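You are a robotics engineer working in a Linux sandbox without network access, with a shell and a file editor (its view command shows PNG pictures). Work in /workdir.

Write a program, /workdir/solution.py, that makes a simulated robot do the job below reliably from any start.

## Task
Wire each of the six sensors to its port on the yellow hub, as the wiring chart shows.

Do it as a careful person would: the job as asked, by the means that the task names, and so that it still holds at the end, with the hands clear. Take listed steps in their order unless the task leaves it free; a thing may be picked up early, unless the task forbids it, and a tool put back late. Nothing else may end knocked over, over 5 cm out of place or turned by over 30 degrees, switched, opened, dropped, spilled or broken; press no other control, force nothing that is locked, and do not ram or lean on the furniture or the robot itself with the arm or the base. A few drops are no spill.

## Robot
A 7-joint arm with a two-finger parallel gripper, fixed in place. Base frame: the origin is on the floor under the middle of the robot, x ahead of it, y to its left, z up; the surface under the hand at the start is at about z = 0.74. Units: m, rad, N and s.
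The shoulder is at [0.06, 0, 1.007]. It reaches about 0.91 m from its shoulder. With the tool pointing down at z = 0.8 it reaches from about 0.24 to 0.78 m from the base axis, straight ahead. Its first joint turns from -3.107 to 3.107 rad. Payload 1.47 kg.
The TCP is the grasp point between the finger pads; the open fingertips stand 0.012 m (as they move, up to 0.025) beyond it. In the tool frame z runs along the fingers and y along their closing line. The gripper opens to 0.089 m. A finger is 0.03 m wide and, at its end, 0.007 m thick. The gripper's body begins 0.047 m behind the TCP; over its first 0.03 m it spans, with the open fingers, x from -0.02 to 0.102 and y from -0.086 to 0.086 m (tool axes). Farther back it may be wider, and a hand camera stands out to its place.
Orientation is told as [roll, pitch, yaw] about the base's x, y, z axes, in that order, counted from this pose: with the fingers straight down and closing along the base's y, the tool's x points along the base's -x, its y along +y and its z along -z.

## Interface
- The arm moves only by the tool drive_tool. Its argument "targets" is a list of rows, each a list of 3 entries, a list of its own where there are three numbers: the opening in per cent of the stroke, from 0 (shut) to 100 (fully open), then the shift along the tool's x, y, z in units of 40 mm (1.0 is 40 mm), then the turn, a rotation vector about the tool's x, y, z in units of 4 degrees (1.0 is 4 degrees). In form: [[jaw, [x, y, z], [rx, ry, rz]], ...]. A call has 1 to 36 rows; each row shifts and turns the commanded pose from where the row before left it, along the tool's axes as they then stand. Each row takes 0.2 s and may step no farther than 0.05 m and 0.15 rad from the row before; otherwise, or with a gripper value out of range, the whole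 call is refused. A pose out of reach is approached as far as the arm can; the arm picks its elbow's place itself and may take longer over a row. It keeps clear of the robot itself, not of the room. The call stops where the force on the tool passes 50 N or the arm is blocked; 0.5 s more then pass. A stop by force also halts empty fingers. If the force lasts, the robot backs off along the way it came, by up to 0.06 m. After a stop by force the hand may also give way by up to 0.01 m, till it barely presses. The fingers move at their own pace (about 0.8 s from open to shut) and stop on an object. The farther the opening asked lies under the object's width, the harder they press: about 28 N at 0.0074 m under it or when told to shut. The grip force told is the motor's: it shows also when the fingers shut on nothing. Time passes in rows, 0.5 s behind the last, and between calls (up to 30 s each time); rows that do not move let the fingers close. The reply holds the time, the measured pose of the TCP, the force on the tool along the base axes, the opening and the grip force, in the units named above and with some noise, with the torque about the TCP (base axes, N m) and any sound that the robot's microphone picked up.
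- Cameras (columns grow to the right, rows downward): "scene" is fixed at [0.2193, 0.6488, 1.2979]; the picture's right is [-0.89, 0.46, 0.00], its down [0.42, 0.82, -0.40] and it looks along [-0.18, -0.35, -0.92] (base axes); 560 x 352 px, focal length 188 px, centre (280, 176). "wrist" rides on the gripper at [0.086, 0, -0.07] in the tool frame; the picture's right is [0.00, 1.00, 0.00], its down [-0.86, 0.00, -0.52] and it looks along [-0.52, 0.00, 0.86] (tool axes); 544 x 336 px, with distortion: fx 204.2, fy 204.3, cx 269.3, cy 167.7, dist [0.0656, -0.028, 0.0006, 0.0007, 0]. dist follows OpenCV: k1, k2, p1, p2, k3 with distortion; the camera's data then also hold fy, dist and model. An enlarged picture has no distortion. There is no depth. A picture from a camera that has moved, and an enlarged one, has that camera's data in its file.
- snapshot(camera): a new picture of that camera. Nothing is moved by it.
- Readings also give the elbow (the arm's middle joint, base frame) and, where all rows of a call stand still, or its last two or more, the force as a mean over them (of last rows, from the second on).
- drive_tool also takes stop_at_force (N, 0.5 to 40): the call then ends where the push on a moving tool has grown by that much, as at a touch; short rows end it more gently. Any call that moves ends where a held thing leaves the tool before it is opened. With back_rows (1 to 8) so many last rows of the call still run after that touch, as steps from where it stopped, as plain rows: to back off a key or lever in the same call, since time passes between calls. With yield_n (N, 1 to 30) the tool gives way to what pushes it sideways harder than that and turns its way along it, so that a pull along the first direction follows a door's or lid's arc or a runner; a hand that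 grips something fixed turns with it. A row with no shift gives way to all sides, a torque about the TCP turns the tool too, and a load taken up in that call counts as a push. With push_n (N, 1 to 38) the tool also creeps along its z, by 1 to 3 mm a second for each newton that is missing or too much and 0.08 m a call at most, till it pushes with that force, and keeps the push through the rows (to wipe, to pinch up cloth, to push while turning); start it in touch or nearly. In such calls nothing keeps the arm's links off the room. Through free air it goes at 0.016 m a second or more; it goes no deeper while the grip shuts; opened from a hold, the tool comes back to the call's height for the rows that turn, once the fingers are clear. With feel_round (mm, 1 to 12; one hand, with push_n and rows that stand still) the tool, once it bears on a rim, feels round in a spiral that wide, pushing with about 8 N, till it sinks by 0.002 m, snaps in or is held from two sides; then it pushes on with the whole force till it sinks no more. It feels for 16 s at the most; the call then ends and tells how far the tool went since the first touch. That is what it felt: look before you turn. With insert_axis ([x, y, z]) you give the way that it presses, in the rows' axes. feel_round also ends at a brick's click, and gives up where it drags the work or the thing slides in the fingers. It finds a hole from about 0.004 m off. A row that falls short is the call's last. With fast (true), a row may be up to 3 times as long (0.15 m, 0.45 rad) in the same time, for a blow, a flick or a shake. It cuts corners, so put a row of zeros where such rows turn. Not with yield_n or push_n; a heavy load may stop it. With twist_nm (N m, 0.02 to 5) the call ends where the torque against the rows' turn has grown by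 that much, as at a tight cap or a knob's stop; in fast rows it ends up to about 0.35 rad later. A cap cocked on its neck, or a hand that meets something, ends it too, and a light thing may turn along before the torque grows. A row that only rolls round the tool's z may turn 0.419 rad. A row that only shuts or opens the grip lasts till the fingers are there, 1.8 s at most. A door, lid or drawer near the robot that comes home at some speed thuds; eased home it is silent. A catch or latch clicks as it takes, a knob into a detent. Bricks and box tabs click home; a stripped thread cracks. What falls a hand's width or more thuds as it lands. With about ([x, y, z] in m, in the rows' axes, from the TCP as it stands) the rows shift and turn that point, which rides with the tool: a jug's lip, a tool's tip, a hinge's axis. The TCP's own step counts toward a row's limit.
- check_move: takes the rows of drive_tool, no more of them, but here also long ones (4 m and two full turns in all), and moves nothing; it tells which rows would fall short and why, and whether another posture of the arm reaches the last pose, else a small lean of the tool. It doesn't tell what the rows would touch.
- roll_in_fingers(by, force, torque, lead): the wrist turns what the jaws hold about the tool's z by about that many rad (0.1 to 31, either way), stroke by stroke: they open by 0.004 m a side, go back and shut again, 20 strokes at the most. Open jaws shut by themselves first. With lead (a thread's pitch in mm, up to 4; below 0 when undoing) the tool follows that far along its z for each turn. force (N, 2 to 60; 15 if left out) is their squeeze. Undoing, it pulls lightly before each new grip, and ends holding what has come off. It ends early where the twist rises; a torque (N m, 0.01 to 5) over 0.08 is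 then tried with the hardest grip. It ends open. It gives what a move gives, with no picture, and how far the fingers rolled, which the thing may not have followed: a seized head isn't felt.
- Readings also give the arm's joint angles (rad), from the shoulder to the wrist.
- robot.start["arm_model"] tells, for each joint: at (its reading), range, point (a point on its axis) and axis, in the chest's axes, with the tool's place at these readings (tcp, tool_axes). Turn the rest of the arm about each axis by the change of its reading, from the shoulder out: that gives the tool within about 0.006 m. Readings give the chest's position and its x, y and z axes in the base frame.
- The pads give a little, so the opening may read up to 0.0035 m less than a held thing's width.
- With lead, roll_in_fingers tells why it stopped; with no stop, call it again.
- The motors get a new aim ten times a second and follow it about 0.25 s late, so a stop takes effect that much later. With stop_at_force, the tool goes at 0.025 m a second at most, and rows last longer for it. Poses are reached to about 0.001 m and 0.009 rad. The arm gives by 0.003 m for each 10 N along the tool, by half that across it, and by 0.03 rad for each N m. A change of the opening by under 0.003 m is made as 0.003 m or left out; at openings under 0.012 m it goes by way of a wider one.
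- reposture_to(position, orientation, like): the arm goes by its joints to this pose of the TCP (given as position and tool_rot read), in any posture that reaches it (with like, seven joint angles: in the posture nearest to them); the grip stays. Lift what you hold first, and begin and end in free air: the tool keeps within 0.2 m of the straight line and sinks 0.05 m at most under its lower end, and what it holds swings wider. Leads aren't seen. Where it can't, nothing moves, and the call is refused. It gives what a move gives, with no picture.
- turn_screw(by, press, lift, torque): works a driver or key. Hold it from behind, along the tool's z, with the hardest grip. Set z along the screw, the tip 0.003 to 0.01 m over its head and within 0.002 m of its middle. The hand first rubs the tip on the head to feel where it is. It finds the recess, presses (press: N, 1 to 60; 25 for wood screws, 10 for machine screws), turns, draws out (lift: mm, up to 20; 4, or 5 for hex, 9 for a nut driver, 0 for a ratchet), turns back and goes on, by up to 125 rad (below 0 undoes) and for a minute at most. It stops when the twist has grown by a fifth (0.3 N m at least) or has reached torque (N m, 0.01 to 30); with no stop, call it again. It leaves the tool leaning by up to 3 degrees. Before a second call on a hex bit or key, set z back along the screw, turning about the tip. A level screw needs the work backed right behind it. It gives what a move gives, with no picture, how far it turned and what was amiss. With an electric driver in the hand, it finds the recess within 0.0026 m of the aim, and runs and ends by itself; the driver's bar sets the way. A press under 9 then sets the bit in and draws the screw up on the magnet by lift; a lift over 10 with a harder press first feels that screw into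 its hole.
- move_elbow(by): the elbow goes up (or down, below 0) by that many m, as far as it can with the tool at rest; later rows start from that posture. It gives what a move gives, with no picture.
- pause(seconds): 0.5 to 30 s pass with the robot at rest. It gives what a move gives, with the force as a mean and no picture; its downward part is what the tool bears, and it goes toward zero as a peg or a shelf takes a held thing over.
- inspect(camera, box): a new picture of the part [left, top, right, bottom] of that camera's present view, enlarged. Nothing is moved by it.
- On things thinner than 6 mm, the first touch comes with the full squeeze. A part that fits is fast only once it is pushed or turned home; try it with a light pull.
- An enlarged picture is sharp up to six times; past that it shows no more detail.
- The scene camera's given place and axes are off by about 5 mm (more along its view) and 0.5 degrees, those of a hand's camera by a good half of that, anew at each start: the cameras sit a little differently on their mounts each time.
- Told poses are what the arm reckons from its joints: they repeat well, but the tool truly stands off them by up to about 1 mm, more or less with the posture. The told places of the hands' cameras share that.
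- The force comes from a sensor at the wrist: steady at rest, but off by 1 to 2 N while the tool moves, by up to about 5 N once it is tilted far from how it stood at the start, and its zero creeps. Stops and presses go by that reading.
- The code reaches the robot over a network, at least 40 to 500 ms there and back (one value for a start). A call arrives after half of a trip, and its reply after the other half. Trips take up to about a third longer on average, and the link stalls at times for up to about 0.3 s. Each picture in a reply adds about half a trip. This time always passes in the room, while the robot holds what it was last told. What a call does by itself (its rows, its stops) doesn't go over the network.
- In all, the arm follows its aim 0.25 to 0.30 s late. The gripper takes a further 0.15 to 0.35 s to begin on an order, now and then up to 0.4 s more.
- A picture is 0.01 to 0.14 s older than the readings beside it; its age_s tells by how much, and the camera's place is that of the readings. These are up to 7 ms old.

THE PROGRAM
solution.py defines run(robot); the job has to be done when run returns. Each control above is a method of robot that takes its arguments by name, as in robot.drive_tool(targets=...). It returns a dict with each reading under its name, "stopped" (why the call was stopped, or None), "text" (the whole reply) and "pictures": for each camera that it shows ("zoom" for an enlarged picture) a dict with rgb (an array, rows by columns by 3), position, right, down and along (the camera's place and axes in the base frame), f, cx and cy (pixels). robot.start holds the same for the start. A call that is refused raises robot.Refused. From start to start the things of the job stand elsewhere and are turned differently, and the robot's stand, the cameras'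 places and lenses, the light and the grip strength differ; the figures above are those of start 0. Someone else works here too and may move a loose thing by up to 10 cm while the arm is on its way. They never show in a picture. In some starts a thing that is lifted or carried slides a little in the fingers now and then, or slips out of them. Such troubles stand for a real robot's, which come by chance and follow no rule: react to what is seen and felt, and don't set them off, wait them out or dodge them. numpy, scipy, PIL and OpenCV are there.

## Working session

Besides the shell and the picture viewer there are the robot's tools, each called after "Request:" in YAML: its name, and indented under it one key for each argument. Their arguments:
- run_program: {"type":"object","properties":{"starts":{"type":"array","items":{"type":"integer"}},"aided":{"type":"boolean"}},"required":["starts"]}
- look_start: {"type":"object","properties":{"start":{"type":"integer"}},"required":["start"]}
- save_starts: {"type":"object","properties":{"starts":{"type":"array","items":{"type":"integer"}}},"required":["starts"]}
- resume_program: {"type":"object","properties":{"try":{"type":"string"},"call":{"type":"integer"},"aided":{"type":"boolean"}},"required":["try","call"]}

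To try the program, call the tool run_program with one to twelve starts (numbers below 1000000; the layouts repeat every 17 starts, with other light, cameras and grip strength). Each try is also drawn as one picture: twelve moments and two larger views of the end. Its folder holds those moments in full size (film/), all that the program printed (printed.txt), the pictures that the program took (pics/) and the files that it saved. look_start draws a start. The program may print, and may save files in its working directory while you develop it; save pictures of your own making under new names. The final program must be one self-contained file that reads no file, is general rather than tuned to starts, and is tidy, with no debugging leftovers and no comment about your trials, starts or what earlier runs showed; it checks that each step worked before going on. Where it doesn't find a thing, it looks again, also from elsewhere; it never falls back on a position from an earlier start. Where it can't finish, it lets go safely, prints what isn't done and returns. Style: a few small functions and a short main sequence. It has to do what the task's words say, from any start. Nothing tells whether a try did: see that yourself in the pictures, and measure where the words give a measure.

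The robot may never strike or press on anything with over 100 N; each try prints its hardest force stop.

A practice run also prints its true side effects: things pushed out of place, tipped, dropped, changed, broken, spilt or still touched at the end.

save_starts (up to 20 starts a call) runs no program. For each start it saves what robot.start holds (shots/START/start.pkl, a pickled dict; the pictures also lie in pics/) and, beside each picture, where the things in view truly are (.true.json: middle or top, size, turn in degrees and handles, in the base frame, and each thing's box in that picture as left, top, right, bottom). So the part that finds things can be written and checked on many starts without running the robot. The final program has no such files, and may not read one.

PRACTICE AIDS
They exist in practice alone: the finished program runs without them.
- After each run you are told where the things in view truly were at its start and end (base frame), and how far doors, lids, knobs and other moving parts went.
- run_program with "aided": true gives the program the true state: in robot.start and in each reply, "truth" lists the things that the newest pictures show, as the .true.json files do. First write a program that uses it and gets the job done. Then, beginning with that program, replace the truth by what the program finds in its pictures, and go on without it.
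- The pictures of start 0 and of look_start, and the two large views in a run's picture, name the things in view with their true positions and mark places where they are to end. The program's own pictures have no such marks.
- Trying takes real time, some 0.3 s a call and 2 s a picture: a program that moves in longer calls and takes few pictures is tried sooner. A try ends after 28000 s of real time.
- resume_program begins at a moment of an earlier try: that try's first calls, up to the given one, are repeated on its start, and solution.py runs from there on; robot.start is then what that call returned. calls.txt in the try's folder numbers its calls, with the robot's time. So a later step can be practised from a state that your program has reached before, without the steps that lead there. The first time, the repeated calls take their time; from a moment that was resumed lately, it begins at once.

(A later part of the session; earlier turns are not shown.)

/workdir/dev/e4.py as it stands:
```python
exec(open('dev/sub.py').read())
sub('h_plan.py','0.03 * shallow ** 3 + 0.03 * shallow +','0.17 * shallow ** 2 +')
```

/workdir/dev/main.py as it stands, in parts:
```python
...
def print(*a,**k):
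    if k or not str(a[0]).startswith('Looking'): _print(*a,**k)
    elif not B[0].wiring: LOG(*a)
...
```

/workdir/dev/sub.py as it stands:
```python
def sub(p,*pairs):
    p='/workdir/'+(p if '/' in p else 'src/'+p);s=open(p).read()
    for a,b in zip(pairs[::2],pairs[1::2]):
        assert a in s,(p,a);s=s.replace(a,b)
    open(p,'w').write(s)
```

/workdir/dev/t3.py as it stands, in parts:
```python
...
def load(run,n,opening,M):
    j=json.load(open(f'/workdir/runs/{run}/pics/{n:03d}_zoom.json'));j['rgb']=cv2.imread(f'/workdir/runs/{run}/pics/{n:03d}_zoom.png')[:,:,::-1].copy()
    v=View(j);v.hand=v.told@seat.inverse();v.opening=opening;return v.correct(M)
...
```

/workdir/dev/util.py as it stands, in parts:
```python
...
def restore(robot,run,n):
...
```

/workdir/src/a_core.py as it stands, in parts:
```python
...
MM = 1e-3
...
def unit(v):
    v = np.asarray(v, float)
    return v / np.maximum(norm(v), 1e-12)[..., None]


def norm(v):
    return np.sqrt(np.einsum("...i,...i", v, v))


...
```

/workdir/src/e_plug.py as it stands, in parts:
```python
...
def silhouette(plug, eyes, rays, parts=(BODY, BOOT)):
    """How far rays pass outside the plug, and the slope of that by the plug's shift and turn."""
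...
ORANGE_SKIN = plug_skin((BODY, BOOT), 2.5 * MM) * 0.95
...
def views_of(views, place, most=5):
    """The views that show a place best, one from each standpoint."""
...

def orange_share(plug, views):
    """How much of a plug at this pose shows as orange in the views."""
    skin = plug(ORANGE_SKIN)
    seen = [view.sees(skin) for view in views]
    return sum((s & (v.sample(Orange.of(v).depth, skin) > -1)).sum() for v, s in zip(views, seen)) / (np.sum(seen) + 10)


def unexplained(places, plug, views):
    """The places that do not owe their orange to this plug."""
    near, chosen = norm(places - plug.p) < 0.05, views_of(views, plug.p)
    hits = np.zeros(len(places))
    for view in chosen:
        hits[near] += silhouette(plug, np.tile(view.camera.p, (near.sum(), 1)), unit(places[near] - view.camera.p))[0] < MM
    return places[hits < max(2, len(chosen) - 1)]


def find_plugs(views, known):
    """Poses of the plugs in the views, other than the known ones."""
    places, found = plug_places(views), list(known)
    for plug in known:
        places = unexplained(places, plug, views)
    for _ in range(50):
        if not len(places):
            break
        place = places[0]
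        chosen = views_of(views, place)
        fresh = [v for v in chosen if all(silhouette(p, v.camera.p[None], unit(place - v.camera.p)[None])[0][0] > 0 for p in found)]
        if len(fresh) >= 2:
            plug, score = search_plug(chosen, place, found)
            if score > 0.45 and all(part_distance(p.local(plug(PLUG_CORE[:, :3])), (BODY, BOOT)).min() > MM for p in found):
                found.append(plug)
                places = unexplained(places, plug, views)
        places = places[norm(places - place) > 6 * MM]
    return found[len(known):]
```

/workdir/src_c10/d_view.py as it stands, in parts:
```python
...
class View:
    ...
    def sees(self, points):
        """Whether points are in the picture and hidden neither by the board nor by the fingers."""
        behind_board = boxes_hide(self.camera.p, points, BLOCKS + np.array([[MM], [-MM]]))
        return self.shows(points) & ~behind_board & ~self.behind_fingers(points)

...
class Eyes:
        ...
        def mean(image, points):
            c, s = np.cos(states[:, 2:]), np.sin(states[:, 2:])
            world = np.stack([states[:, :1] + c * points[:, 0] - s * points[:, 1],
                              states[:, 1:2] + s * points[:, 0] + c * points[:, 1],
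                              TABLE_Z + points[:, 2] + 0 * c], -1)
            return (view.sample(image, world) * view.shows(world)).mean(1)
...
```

View /workdir/v/m.png

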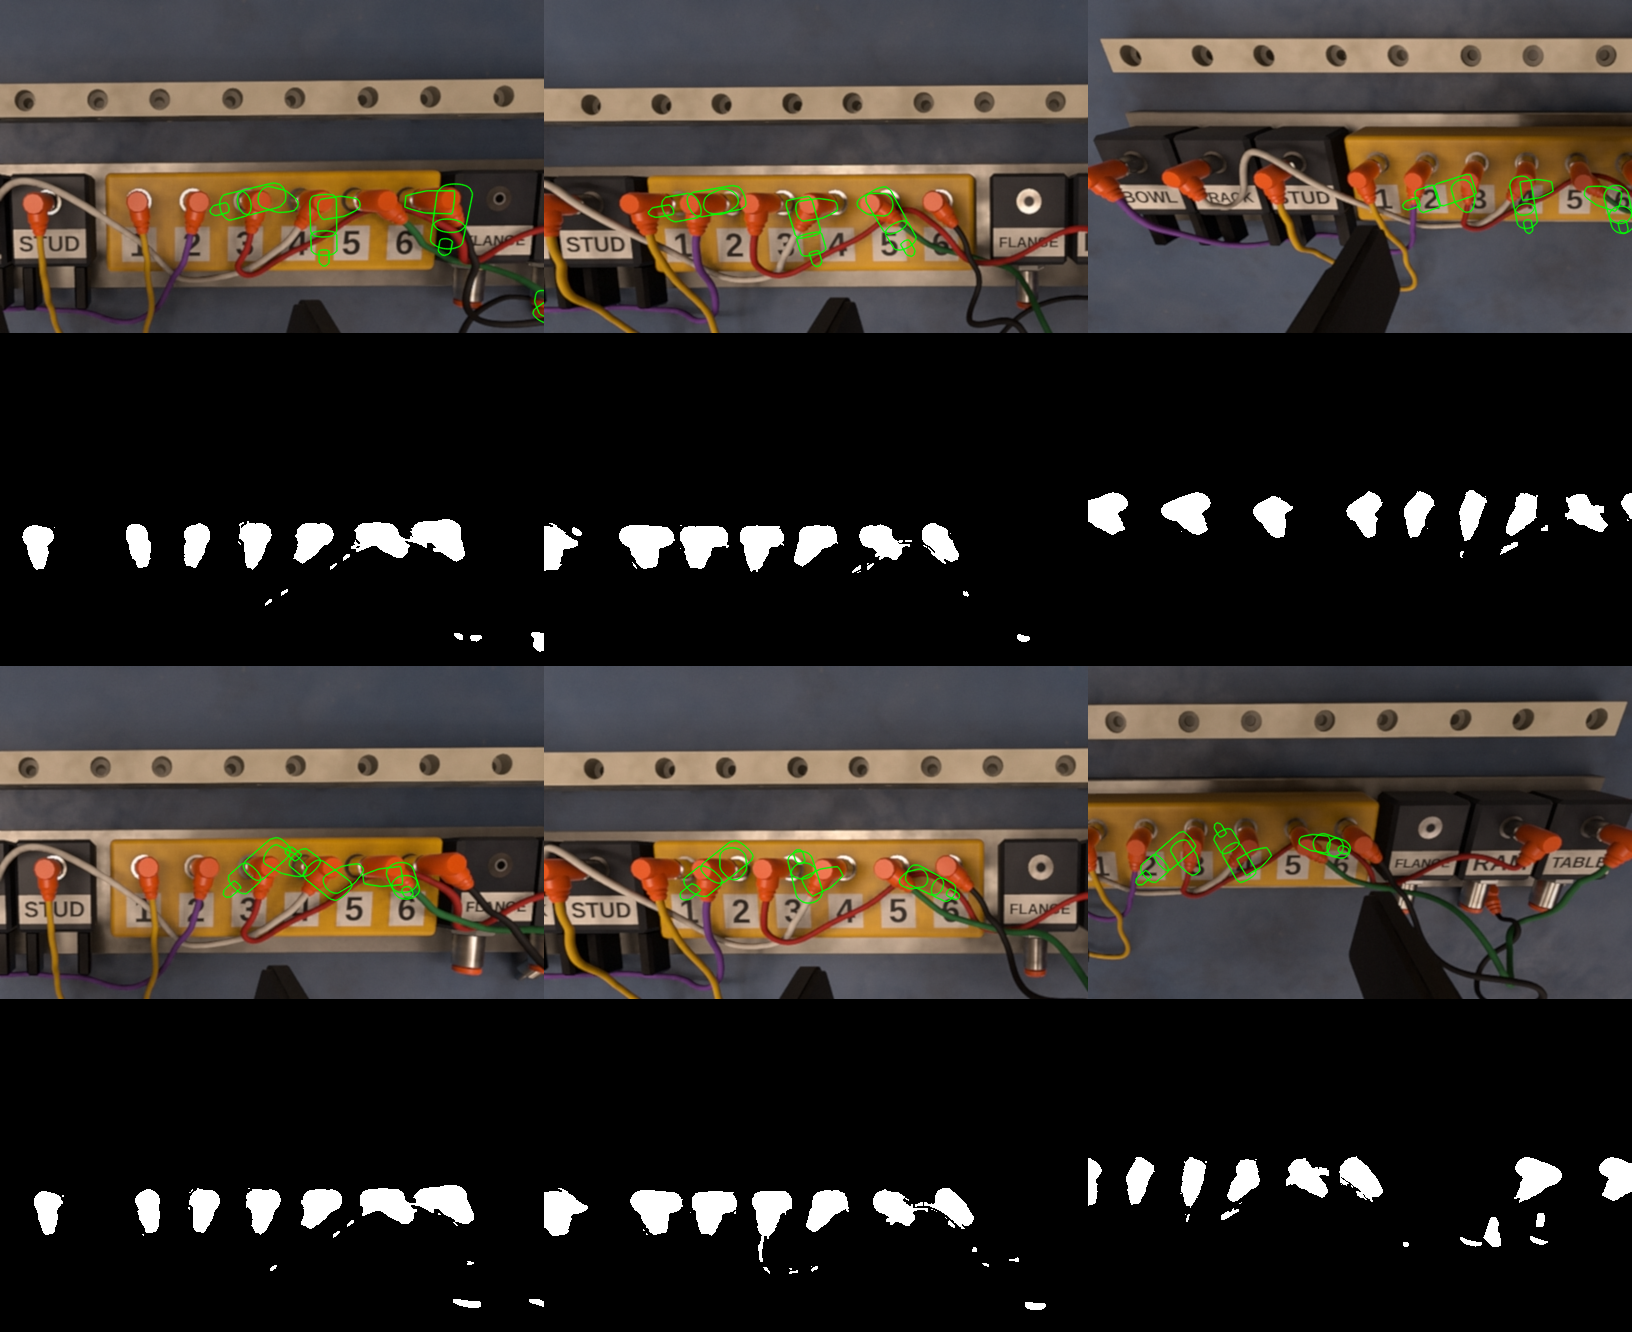

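```bash
cd /workdir && python3 - <<'E'
exec(open('dev/sub.py').read())
sub('e_plug.py',
'''def orange_share(plug, views):
    """How much of a plug at this pose shows as orange in the views."""
    skin = plug(ORANGE_SKIN)
    seen = [view.sees(skin) for view in views]
''','''def in_line(plugs, view, points):
    """Whether the view has each point in line with one of some plugs."""
    eyes, rays = np.tile(view.camera.p, (len(points), 1)), unit(points - view.camera.p)
    return np.any([silhouette(plug, eyes, rays)[0] < MM for plug in plugs] + [np.zeros(len(points), bool)], 0)


def orange_share(plug, views, others=()):
    """How much of a plug at this pose shows as orange in the views, leaving out what is in line with others."""
    skin, others = plug(ORANGE_SKIN), [other for other in others if norm(other.p - plug.p) < 0.08]
    seen = [view.sees(skin) & ~in_line(others, view, skin) for view in views]
''',
'hits[near] += silhouette(plug, np.tile(view.camera.p, (near.sum(), 1)), unit(places[near] - view.camera.p))[0] < MM',
'hits[near] += in_line([plug], view, places[near])',
'fresh = [v for v in chosen if all(silhouette(p, v.camera.p[None], unit(place - v.camera.p)[None])[0][0] > 0 for p in found)]\n        if len(fresh) >= 2:',
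'if sum(not in_line(found, view, place[None])[0] for view in chosen) >= 2:')
E
cat > dev/t70.py <<'E'
exec(open('/workdir/dev/load.py').read());_crop=crop;exec(open('/workdir/dev/util.py').read())
import random;random.seed(1);out=[];ims=[]
F=sorted(glob.glob('runs/036_start*/st*.pkl'));random.shuffle(F)
for f in F[int(sys.argv[1]):110:2]:
    run,n=f.split('/')[1],int(f[-8:-4]);b,sc=restore(None,run,n)
    for k,p in enumerate(sc.plugs):
        if p in b.seated.values(): continue
        vs=views_of(sc.views,p.p);l=[l for l in sc.leads if p in l.plugs]
        s=orange_share(p,vs,sc.plugs[:k])
        out.append((s,orange_share(p,vs),l[0].clarity.mean() if l else -1,run,n,(p.p*1e3).round().tolist(),_crop(vs[0],p.p,[p],size=.04,out=150) if s<.7 else None))
pickle.dump(out,open('/tmp/t70_%s.pkl'%sys.argv[1],'wb'))
E
python3 dev/t70.py 0 & python3 dev/t70.py 1; wait; python3 - <<'E'
import pickle,numpy as np,cv2
o=sorted(sum([pickle.load(open('/tmp/t70_%d.pkl'%k,'rb')) for k in (0,1)],[]),key=lambda r:r[0])
for lo,hi in zip([0,.1,.2,.3,.4,.5,.6,.7,.8],[.1,.2,.3,.4,.5,.6,.7,.8,1.1]):
    R=[r for r in o if lo<=r[0]<hi];print(lo,'in lead',sum(r[2]>=0 for r in R),'not',sum(r[2]<0 for r in R))
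ims=[]
for r in [r for r in o if .25<r[0]<.7][:66]:
    im=r[6].copy();cv2.putText(im,'%.2f %.2f %s'%(r[0],r[1],'L' if r[2]>=0 else '-'),(2,12),0,.42,(0,255,255));cv2.putText(im,'%s %d'%(r[3][-2:],r[4]),(2,146),0,.4,(0,255,255));ims.append(im)
ims+=[ims[0]*0]*(-len(ims)%11);cv2.imwrite('/workdir/v/m.png',np.vstack([np.hstack(ims[i:i+11]) for i in range(0,len(ims),11)]))
E
```

```text
Traceback (most recent call last):
  File "/workdir/dev/t70.py", line 10, in <module>
    out.append((s,orange_share(p,vs),l[0].clarity.mean() if l else -1,run,n,(p.p*1e3).round().tolist(),_crop(vs[0],p.p,[p],size=.04,out=150) if s<.7 else None))
                                                                                                             ~~^^^
IndexError: list index out of range
Traceback (most recent call last):
  File "/workdir/dev/t70.py", line 10, in <module>
    out.append((s,orange_share(p,vs),l[0].clarity.mean() if l else -1,run,n,(p.p*1e3).round().tolist(),_crop(vs[0],p.p,[p],size=.04,out=150) if s<.7 else None))
                                                                                                             ~~^^^
IndexError: list index out of range
Traceback (most recent call last):
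  File "<stdin>", line 2, in <module>
FileNotFoundError: [Errno 2] No such file or directory: '/tmp/t70_0.pkl'
```

View /workdir/v/m.png

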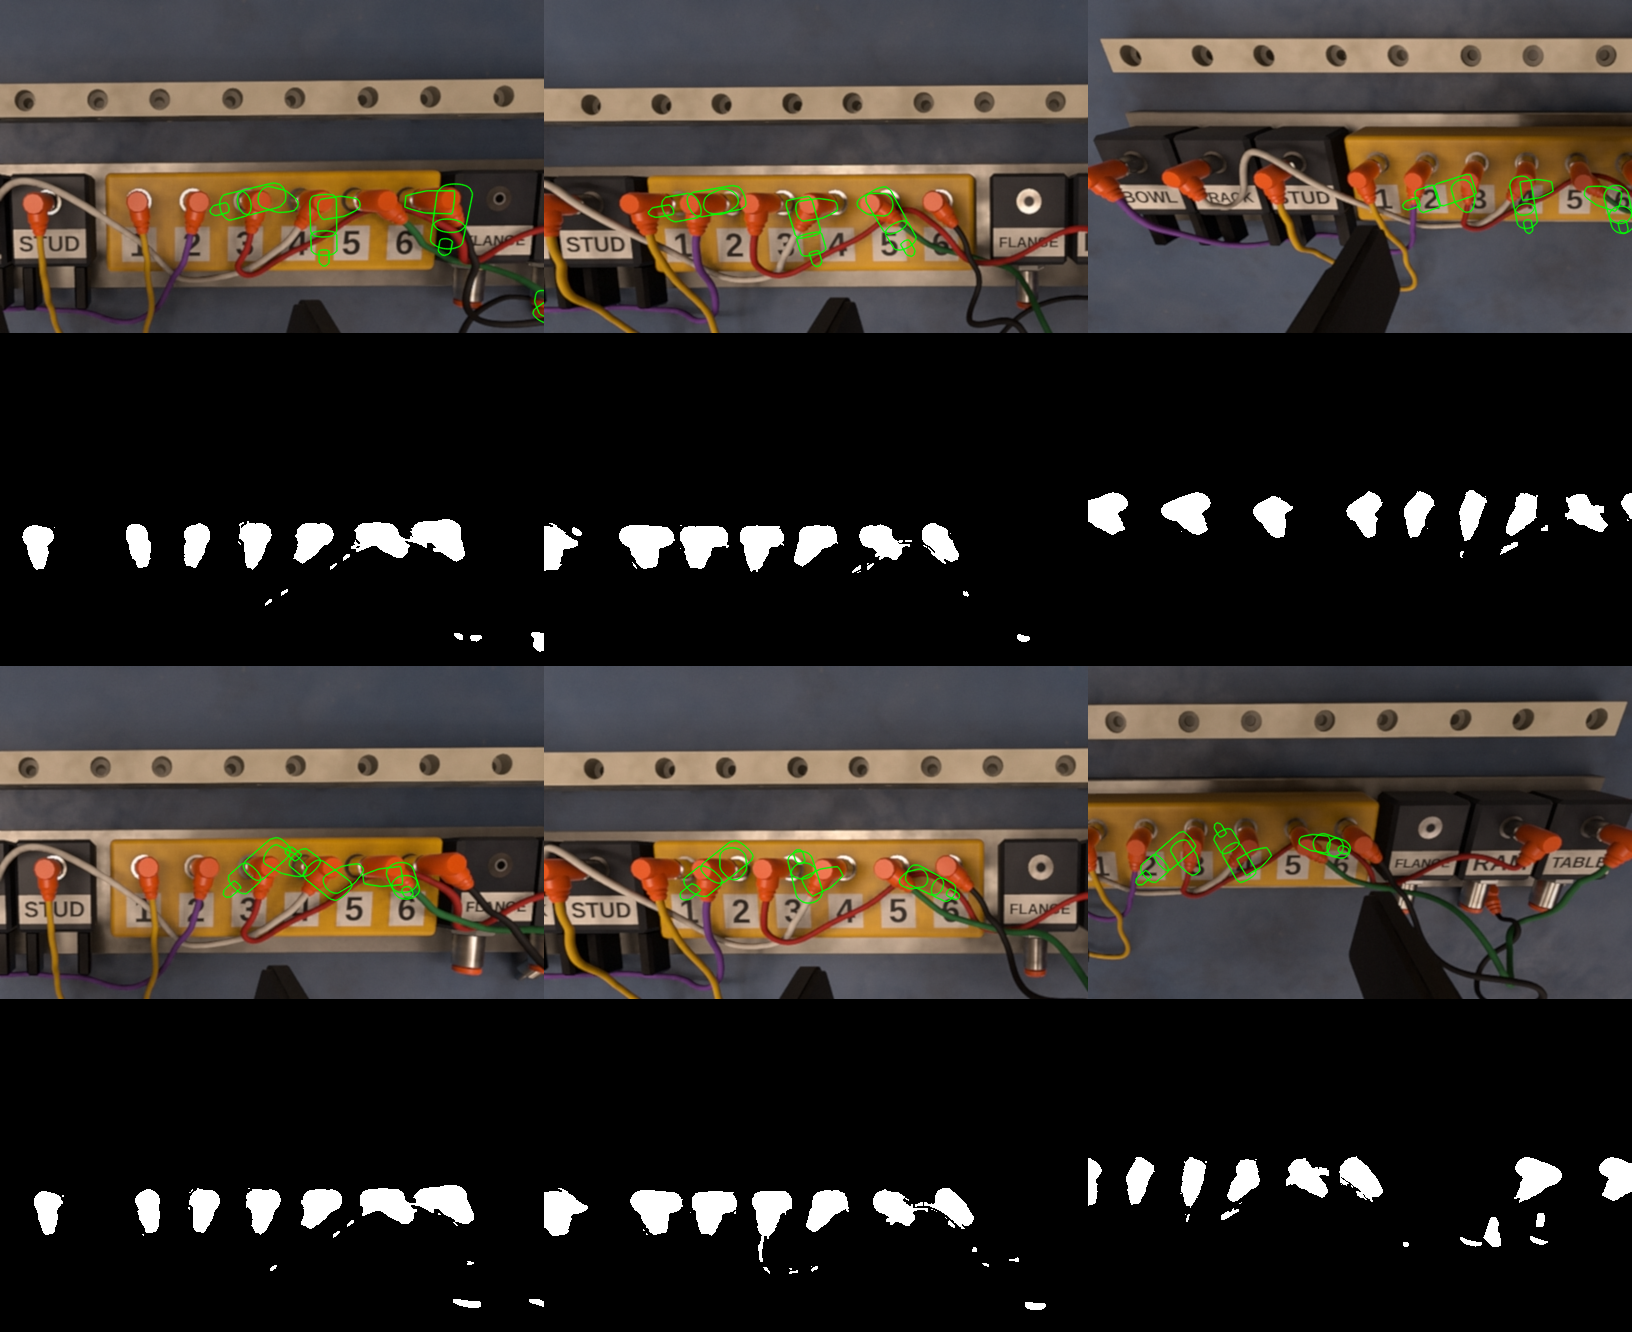

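```bash
cd /workdir; ls; cat dev/t70.py; wc -l src/*.py; cat src/e_plug.py
```

```text
__pycache__
dev
mont.py
old
pics
runs
shots
solution.py
src
src_c10
src_c8
src_c9
start0
v
exec(open('/workdir/dev/load.py').read());_crop=crop;exec(open('/workdir/dev/util.py').read())
import random;random.seed(1);out=[];ims=[]
F=sorted(glob.glob('runs/036_start*/st*.pkl'));random.shuffle(F)
for f in F[int(sys.argv[1]):110:2]:
    run,n=f.split('/')[1],int(f[-8:-4]);b,sc=restore(None,run,n)
    for k,p in enumerate(sc.plugs):
        if p in b.seated.values(): continue
        vs=views_of(sc.views,p.p);l=[l for l in sc.leads if p in l.plugs]
        s=orange_share(p,vs,sc.plugs[:k])
        out.append((s,orange_share(p,vs),l[0].clarity.mean() if l else -1,run,n,(p.p*1e3).round().tolist(),_crop(vs[0],p.p,[p],size=.04,out=150) if s<.7 else None))
pickle.dump(out,open('/tmp/t70_%s.pkl'%sys.argv[1],'wb'))
   111 src/a_core.py
    74 src/b_model.py
   183 src/c_arm.py
   196 src/d_view.py
   263 src/e_plug.py
    97 src/f_edge.py
   181 src/g_cord.py
   368 src/h_plan.py
    68 src/i_chart.py
    96 src/j_bench.py
   220 src/k_act.py
   304 src/l_job.py
    33 src/m_run.py
  2194 total


# ---------------------------------------------------------------- finding plugs

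class Orange:
    """The orange of a view: its depth from the edge in pixels, its outline, and the bare table around it."""

    def __init__(self, view):
        rgb = view.smooth()
        hue, warm, _ = colour_terms(rgb)
        redness = rgb[..., 0] - rgb[..., 1]
        tinted = (hue > 0.33 * warm - 0.10) & (hue < 0.45) & (warm > 0.2)
        core = cv2.morphologyEx((tinted & (warm > 0.42) & (redness > 18)).astype(np.uint8), cv2.MORPH_OPEN, np.ones((3, 3)))
        level = cv2.dilate(redness * core, np.ones((5, 5)))
        share = np.where(level > 0, redness / np.maximum(level, 1), 0) * ((hue > 0.33 * warm - 0.13) & (hue < 0.5))
        fine = (cv2.resize(share.astype(np.float32), None, fx=2, fy=2) > 0.52).astype(np.uint8)
        fine |= cv2.resize(cv2.erode(core, np.ones((3, 3))), None, fx=2, fy=2, interpolation=cv2.INTER_NEAREST)
        signed = (cv2.distanceTransform(fine, cv2.DIST_L2, 5) - cv2.distanceTransform(1 - fine, cv2.DIST_L2, 5)) / 2
        self.depth = np.clip(cv2.resize(signed, None, fx=0.5, fy=0.5, interpolation=cv2.INTER_AREA), -99, 99)
        contours = [c[::2, 0] for c in cv2.findContours(fine, cv2.RETR_LIST, cv2.CHAIN_APPROX_NONE)[0] if len(c) > 16]
        pixels = np.vstack(contours + [np.zeros((0, 2))]) / 2 - 0.25
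        pixels = pixels[((pixels > 1) & (pixels < np.array(rgb.shape[1::-1]) - 2)).all(1)]
        self.outline = pixels
        self.table = ((rgb[..., 2] > 1.08 * rgb[..., 0] + 3) & (rgb[..., 1] > rgb[..., 0] + 2)
                      & (rgb[..., 2] > 0.95 * rgb[..., 1]) & (rgb[..., 2] > 30)).astype(np.uint8)

    @staticmethod
    def of(view):
        if "orange" not in view.cache:
            view.cache["orange"] = Orange(view)
        return view.cache["orange"]


FAN = np.arange(24) * np.pi / 12


def silhouette(plug, eyes, rays, parts=(BODY, BOOT)):
    """How far rays pass outside the plug, and the slope of that by the plug's shift and turn."""
    best, slopes = np.full(len(rays), np.inf), np.zeros((len(rays), 6))
    every, offset = np.arange(len(rays)), eyes - plug.p
    for index, outline in parts:
        axis = plug.R[:, index]
        across = unit(np.cross(rays, axis))
        along = np.cross(rays, across)
        lift = np.outer(along @ axis, np.sin(FAN))
        support = np.tensordot(outline, [lift, np.sqrt(np.maximum(1 - lift ** 2, 0))], 1)
        gaps = np.outer((across * offset).sum(1), np.cos(FAN)) + np.outer((along * offset).sum(1), np.sin(FAN)) - support.max(0)
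        k = gaps.argmax(1)
        normal = across * np.cos(FAN[k, None]) + along * np.sin(FAN[k, None])
        height, radius = outline[support[:, every, k].argmax(0)].T
        touch = height[:, None] * axis + radius[:, None] * unit(normal - np.outer(normal @ axis, axis))
        nearer = gaps[every, k] < best
        best[nearer] = gaps[every, k][nearer]
        slopes[nearer] = -np.c_[normal, np.cross(touch, normal)][nearer]
    return best, slopes


def outline_rays(views, centre, count, others=()):
    """Rays through the orange outline round a place, without those that belong to other plugs."""
    eyes, rays = [np.zeros((0, 3))], [np.zeros((0, 3))]
    for view in views:
        pixels = Orange.of(view).outline
        pixels = pixels[norm(pixels - view.project(centre)) * view.pixel_size(centre) < 27 * MM]
        pixels = pixels[::max(1, len(pixels) // count)]
        rays.append(view.rays(pixels))
        eyes.append(np.tile(view.camera.p, (len(pixels), 1)))
    eyes, rays = np.vstack(eyes), np.vstack(rays)
    for other in others:
        if norm(other.p - centre) < 0.08:
            free = silhouette(other, eyes, rays)[0] > MM
            eyes, rays = eyes[free], rays[free]
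    return eyes, rays


def belief_terms(belief, plug):
    """What a belief adds to a fit's equations; it is a pose, axes, and how far the shift and the turn along these may be off."""
    pose, axes, spread = belief
    frame = np.kron(np.eye(2), axes)
    trust = frame @ np.diag(np.asarray(spread) ** -2.0) @ frame.T
    return trust, trust @ np.r_[pose.p - plug.p, turn_vector(pose.R @ plug.R.T)]


def fit_plug(plug, eyes, rays, scales, belief=None):
    for scale in scales:
        gaps, slopes = silhouette(plug, eyes, rays)
        weight = 1 / (1 + (gaps / np.where(gaps > 0, 1.5 * scale, scale)) ** 2) ** 2
        trust, back = (0, 0) if belief is None else belief_terms(belief, plug)
        normal = slopes.T @ (slopes * weight[:, None]) + np.diag([0.1] * 3 + [3e-5] * 3) + trust * (2 * MM) ** 2
        plug = plug.nudged(1.3 * np.linalg.solve(normal, back * (2 * MM) ** 2 - slopes.T @ (gaps * weight)))
    return plug


def part_distance(points, parts):
    """Rough distance of points in the plug's frame from some of its parts."""
    best = np.inf
    for index, outline in parts:
        along = points[..., index]
        radial = np.sqrt(np.maximum((points ** 2).sum(-1) - along ** 2, 0)) - np.interp(along, *outline.T)
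        beyond = np.maximum(outline[0, 0] - along, along - outline[-1, 0])
        best = np.minimum(best, np.hypot(np.maximum(radial, 0), np.maximum(beyond, 0)) + np.minimum(np.maximum(radial, beyond), 0))
    return best


def plug_skin(parts, spacing):
    """Points on the surface of parts of a plug."""
    points = []
    for index, outline in parts:
        for along in np.linspace(outline[0, 0], outline[-1, 0], int(np.ptp(outline[:, 0]) / spacing) + 2):
            radius = np.interp(along, *outline.T)
            angles = np.linspace(0, 2 * np.pi, max(4, int(2 * np.pi * radius / spacing)), endpoint=False)
            points.append(np.roll(np.c_[np.full(len(angles), along), radius * np.cos(angles), radius * np.sin(angles)], index, 1))
    return np.vstack(points)


ORANGE_SKIN = plug_skin((BODY, BOOT), 2.5 * MM) * 0.95
METAL_SKIN = plug_skin((COLLAR, PIN), 3 * MM) * [0.7, 0.7, 0.97]
PLUG_SKIN = plug_skin((BODY, BOOT, COLLAR, PIN), 2.5 * MM)
PLUG_CORE = np.array([[0, 0, 1.5, 7], [0, 0, -4, 7], [0, 0, -9.5, 7], [7, 0, 0, 6], [12, 0, 0, 5.5], [17, 0, 0, 3.8]]) * MM
TURNS = Rotation.random(120, random_state=0).as_matrix()


def plug_score(plug, views, eyes, rays):
    """How well a plug at this pose explains the views: about 1 for a clear one, under 0.3 for none."""
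    gaps = silhouette(plug, eyes, rays)[0]
    outline = np.exp(-(gaps / (0.6 * MM)) ** 2).sum()
    seen = orange = bare = metal = 0.0
    for view in views:
        skin, shaft, look = plug(ORANGE_SKIN), plug(METAL_SKIN), Orange.of(view)
        visible = view.sees(skin)
        seen += visible.mean()
        orange += (visible & (view.sample(look.depth, skin) > -0.5)).mean()
        bare += (visible * view.sample(look.table, skin)).mean()
        metal += (view.sees(shaft) * view.sample(look.table, shaft)).mean()
    if seen < 1.2:
        return 0.0
    sunk = max(0.0, -box_distance(plug(ORANGE_SKIN), SOLIDS[[0, 1, 2, 4, -1]]).min() - 1.5 * MM)
    sunk += max(0.0, -plug(PIN_TIP)[2])
    own = np.exp(-(np.maximum(gaps, 0) / (4 * MM)) ** 2).sum()
    return (0.6 * orange - 3 * bare - 0.3 * metal) / seen + 0.5 * outline / (own + 5) - sunk / (10 * MM)


def plug_places(views):
    """Places that lie deep inside orange in most views that see them, the likeliest first."""
    places = []
    heights = np.arange(4, 110, 1.5) * MM
    for view in views:
        depth = Orange.of(view).depth
        ridge = (depth >= cv2.dilate(depth, np.ones((5, 5))) - 0.25) & (depth * view.camera.p[2] / view.f > 2.5 * MM)
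        pixels = np.argwhere(ridge)[:, ::-1]
        pixels = pixels[np.unique(pixels // 5, axis=0, return_index=True)[1]]
        rays = view.rays(pixels)
        places.append(view.camera.p + rays[:, None] * ((heights - view.camera.p[2]) / rays[:, 2:])[..., None])
    places = np.vstack(places).reshape(-1, 3)
    places = places[box_distance(places, SOLIDS) > 2 * MM]
    total, count, eyes = np.zeros(len(places)), np.zeros(len(places)), []
    for view in views:
        visible = view.sees(places)
        depth = view.sample(Orange.of(view).depth, places) * view.pixel_size(places)
        total += visible * np.clip(depth / (6 * MM), -0.7, 1.1)
        count += visible
        eyes.append(visible[:, None] * unit(places - view.camera.p))
    spread = count - norm(np.sum(eyes, 0))
    score = np.where(spread > 0.01, total / (count + 0.5), 0)
    order = np.argsort(-score)
    return places[order[score[order] > 0.25]]


def views_of(views, place, most=5):
    """The views that show a place best, one from each standpoint."""
    ranked = sorted((v for v in views if v.sees(place[None])[0]),
                    key=lambda v: (not v.shows(place, 20 * MM / v.pixel_size(place)), v.pixel_size(place)))
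    chosen = []
    for view in ranked:
        if all(norm(view.camera.p - other.camera.p) > 0.01 for other in chosen):
            chosen.append(view)
    return chosen[:most]


def fit_many(places, turns, eyes, rays, scales):
    """Fit a plug made of balls to the rays, from many poses at once; gives the poses and how well each does."""
    side = unit(np.cross(rays, EX + 0.1 * EY))
    flat = np.stack([side, np.cross(rays, side)], 1).astype(np.float32)
    origin = np.einsum("nij,nj->ni", flat, eyes - places[0]).astype(np.float32)
    shifts, every = places - places[0], np.arange(len(places))[:, None]
    for scale in scales:
        arms = np.einsum("hij,kj->hki", turns, PLUG_CORE[:, :3])
        away = origin - ((arms + shifts[:, None]).astype(np.float32) @ flat.reshape(-1, 3).T).reshape(arms.shape[:2] + origin.shape)
        gaps = np.hypot(away[..., 0], away[..., 1]) - PLUG_CORE[:, 3:].astype(np.float32)
        k = gaps.argmin(1)
        gaps, away = gaps[every, k, np.arange(len(rays))], unit(away[every, k, np.arange(len(rays))])
        normal = away[..., :1] * flat[:, 0] + away[..., 1:] * flat[:, 1]
        slopes = np.concatenate([normal, np.cross(arms[every, k], normal)], -1)
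        weight = 1 / (1 + (gaps / scale) ** 2) ** 1.5
        weighted = (slopes * weight[..., None]).transpose(0, 2, 1)
        steps = 1.3 * np.linalg.solve(weighted @ slopes + np.diag([0.5] * 3 + [1e-4] * 3), weighted @ gaps[..., None])[..., 0]
        shifts, turns = shifts + steps[:, :3], Rotation.from_rotvec(steps[:, 3:]).as_matrix() @ turns
    return shifts + places[0], turns, weight.mean(1)


def search_plug(views, place, others):
    """The best pose for a plug that has some part at this place, with its score."""
    eyes, rays = outline_rays(views, place, 130 // len(views), others)
    if len(rays) < 20:
        return None, 0.0
    places, turns, merit = fit_many(place - TURNS @ np.array([3, 0, -3]) * MM, TURNS, eyes, rays,
                                    np.array([5, 4, 3, 3, 2, 2, 1.5, 1.5, 1.2]) * MM)
    cores = places[:, None] + np.einsum("hij,kj->hki", turns, PLUG_CORE[:, :3])
    for view in views:
        depth = view.sample(Orange.of(view).depth, cores) * view.pixel_size(place)
        merit -= np.clip(PLUG_CORE[:, 3] - depth, 0, 8 * MM).mean(-1) / (20 * MM * len(views))
    starts = []
    for k in np.argsort(-merit):
        if len(starts) < 6 and all(norm(cores[k] - cores[other]).max() > 5 * MM for other in starts):
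            starts.append(k)
    fits = [fit_plug(Pose(places[k], turns[k]), eyes, rays, np.array([2, 1.5, 1.2, 1, 0.8, 0.8]) * MM) for k in starts]
    return refine_plug(max(fits, key=lambda fit: plug_score(fit, views, eyes, rays)), views, others)


def refine_plug(plug, views, others):
    eyes, rays = outline_rays(views, plug.p, 110, others)
    plug = fit_plug(plug, eyes, rays, np.array([1.5, 1, 1, 0.7, 0.7, 0.5, 0.5, 0.5]) * MM)
    return plug, plug_score(plug, views, eyes, rays)


def in_line(plugs, view, points):
    """Whether the view has each point in line with one of some plugs."""
    eyes, rays = np.tile(view.camera.p, (len(points), 1)), unit(points - view.camera.p)
    return np.any([silhouette(plug, eyes, rays)[0] < MM for plug in plugs] + [np.zeros(len(points), bool)], 0)


def orange_share(plug, views, others=()):
    """How much of a plug at this pose shows as orange in the views, leaving out what is in line with others."""
    skin, others = plug(ORANGE_SKIN), [other for other in others if norm(other.p - plug.p) < 0.08]
    seen = [view.sees(skin) & ~in_line(others, view, skin) for view in views]
    return sum((s & (v.sample(Orange.of(v).depth, skin) > -1)).sum() for v, s in zip(views, seen)) / (np.sum(seen) + 10)


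def unexplained(places, plug, views):
    """The places that do not owe their orange to this plug."""
    near, chosen = norm(places - plug.p) < 0.05, views_of(views, plug.p)
    hits = np.zeros(len(places))
    for view in chosen:
        hits[near] += in_line([plug], view, places[near])
    return places[hits < max(2, len(chosen) - 1)]


def find_plugs(views, known):
    """Poses of the plugs in the views, other than the known ones."""
    places, found = plug_places(views), list(known)
    for plug in known:
        places = unexplained(places, plug, views)
    for _ in range(50):
        if not len(places):
            break
        place = places[0]
        chosen = views_of(views, place)
        if sum(not in_line(found, view, place[None])[0] for view in chosen) >= 2:
            plug, score = search_plug(chosen, place, found)
            if score > 0.45 and all(part_distance(p.local(plug(PLUG_CORE[:, :3])), (BODY, BOOT)).min() > MM for p in found):
                found.append(plug)
                places = unexplained(places, plug, views)
        places = places[norm(places - place) > 6 * MM]
    return found[len(known):]
```

```bash
cd /workdir; sed -i 's/vs=views_of(sc.views,p.p);l=/vs=views_of(sc.views,p.p)\n        if not vs: continue\n        l=/' dev/t70.py; cat dev/t70.py; (timeout 550 python dev/t70.py 0 & timeout 550 python dev/t70.py 1; wait) 2>&1 | tail
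```

```text
exec(open('/workdir/dev/load.py').read());_crop=crop;exec(open('/workdir/dev/util.py').read())
import random;random.seed(1);out=[];ims=[]
F=sorted(glob.glob('runs/036_start*/st*.pkl'));random.shuffle(F)
for f in F[int(sys.argv[1]):110:2]:
    run,n=f.split('/')[1],int(f[-8:-4]);b,sc=restore(None,run,n)
    for k,p in enumerate(sc.plugs):
        if p in b.seated.values(): continue
        vs=views_of(sc.views,p.p)
        if not vs: continue
        l=[l for l in sc.leads if p in l.plugs]
        s=orange_share(p,vs,sc.plugs[:k])
        out.append((s,orange_share(p,vs),l[0].clarity.mean() if l else -1,run,n,(p.p*1e3).round().tolist(),_crop(vs[0],p.p,[p],size=.04,out=150) if s<.7 else None))
pickle.dump(out,open('/tmp/t70_%s.pkl'%sys.argv[1],'wb'))
```

```bash
cd /workdir; cat > dev/t71.py <<'E'
import pickle,numpy as np,cv2
o=pickle.load(open('/tmp/t70_0.pkl','rb'))+pickle.load(open('/tmp/t70_1.pkl','rb'))
s=np.array([x[0] for x in o]);print(len(o),np.histogram(s,np.arange(0,1.05,.1))[0])
o=sorted([x for x in o if x[0]<.7],key=lambda x:x[0])
ims=[]
for x in o[:48]:
    im=np.ascontiguousarray(x[6]);cv2.putText(im,'%.2f %.2f %.1f'%x[:3],(2,12),0,.42,(255,255,255),1);cv2.putText(im,'%s %d'%(x[3][-2:],x[4]),(2,145),0,.42,(255,255,255),1);ims.append(im)
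while len(ims)%8: ims.append(ims[0]*0)
cv2.imwrite('v/m.png',np.vstack([np.hstack(ims[i:i+8]) for i in range(0,len(ims),8)])[...,::-1])
print(len(o))
E
python dev/t71.py
```

```text
547 [ 40   6   2   2   0   0   0  25  79 393]
50
```

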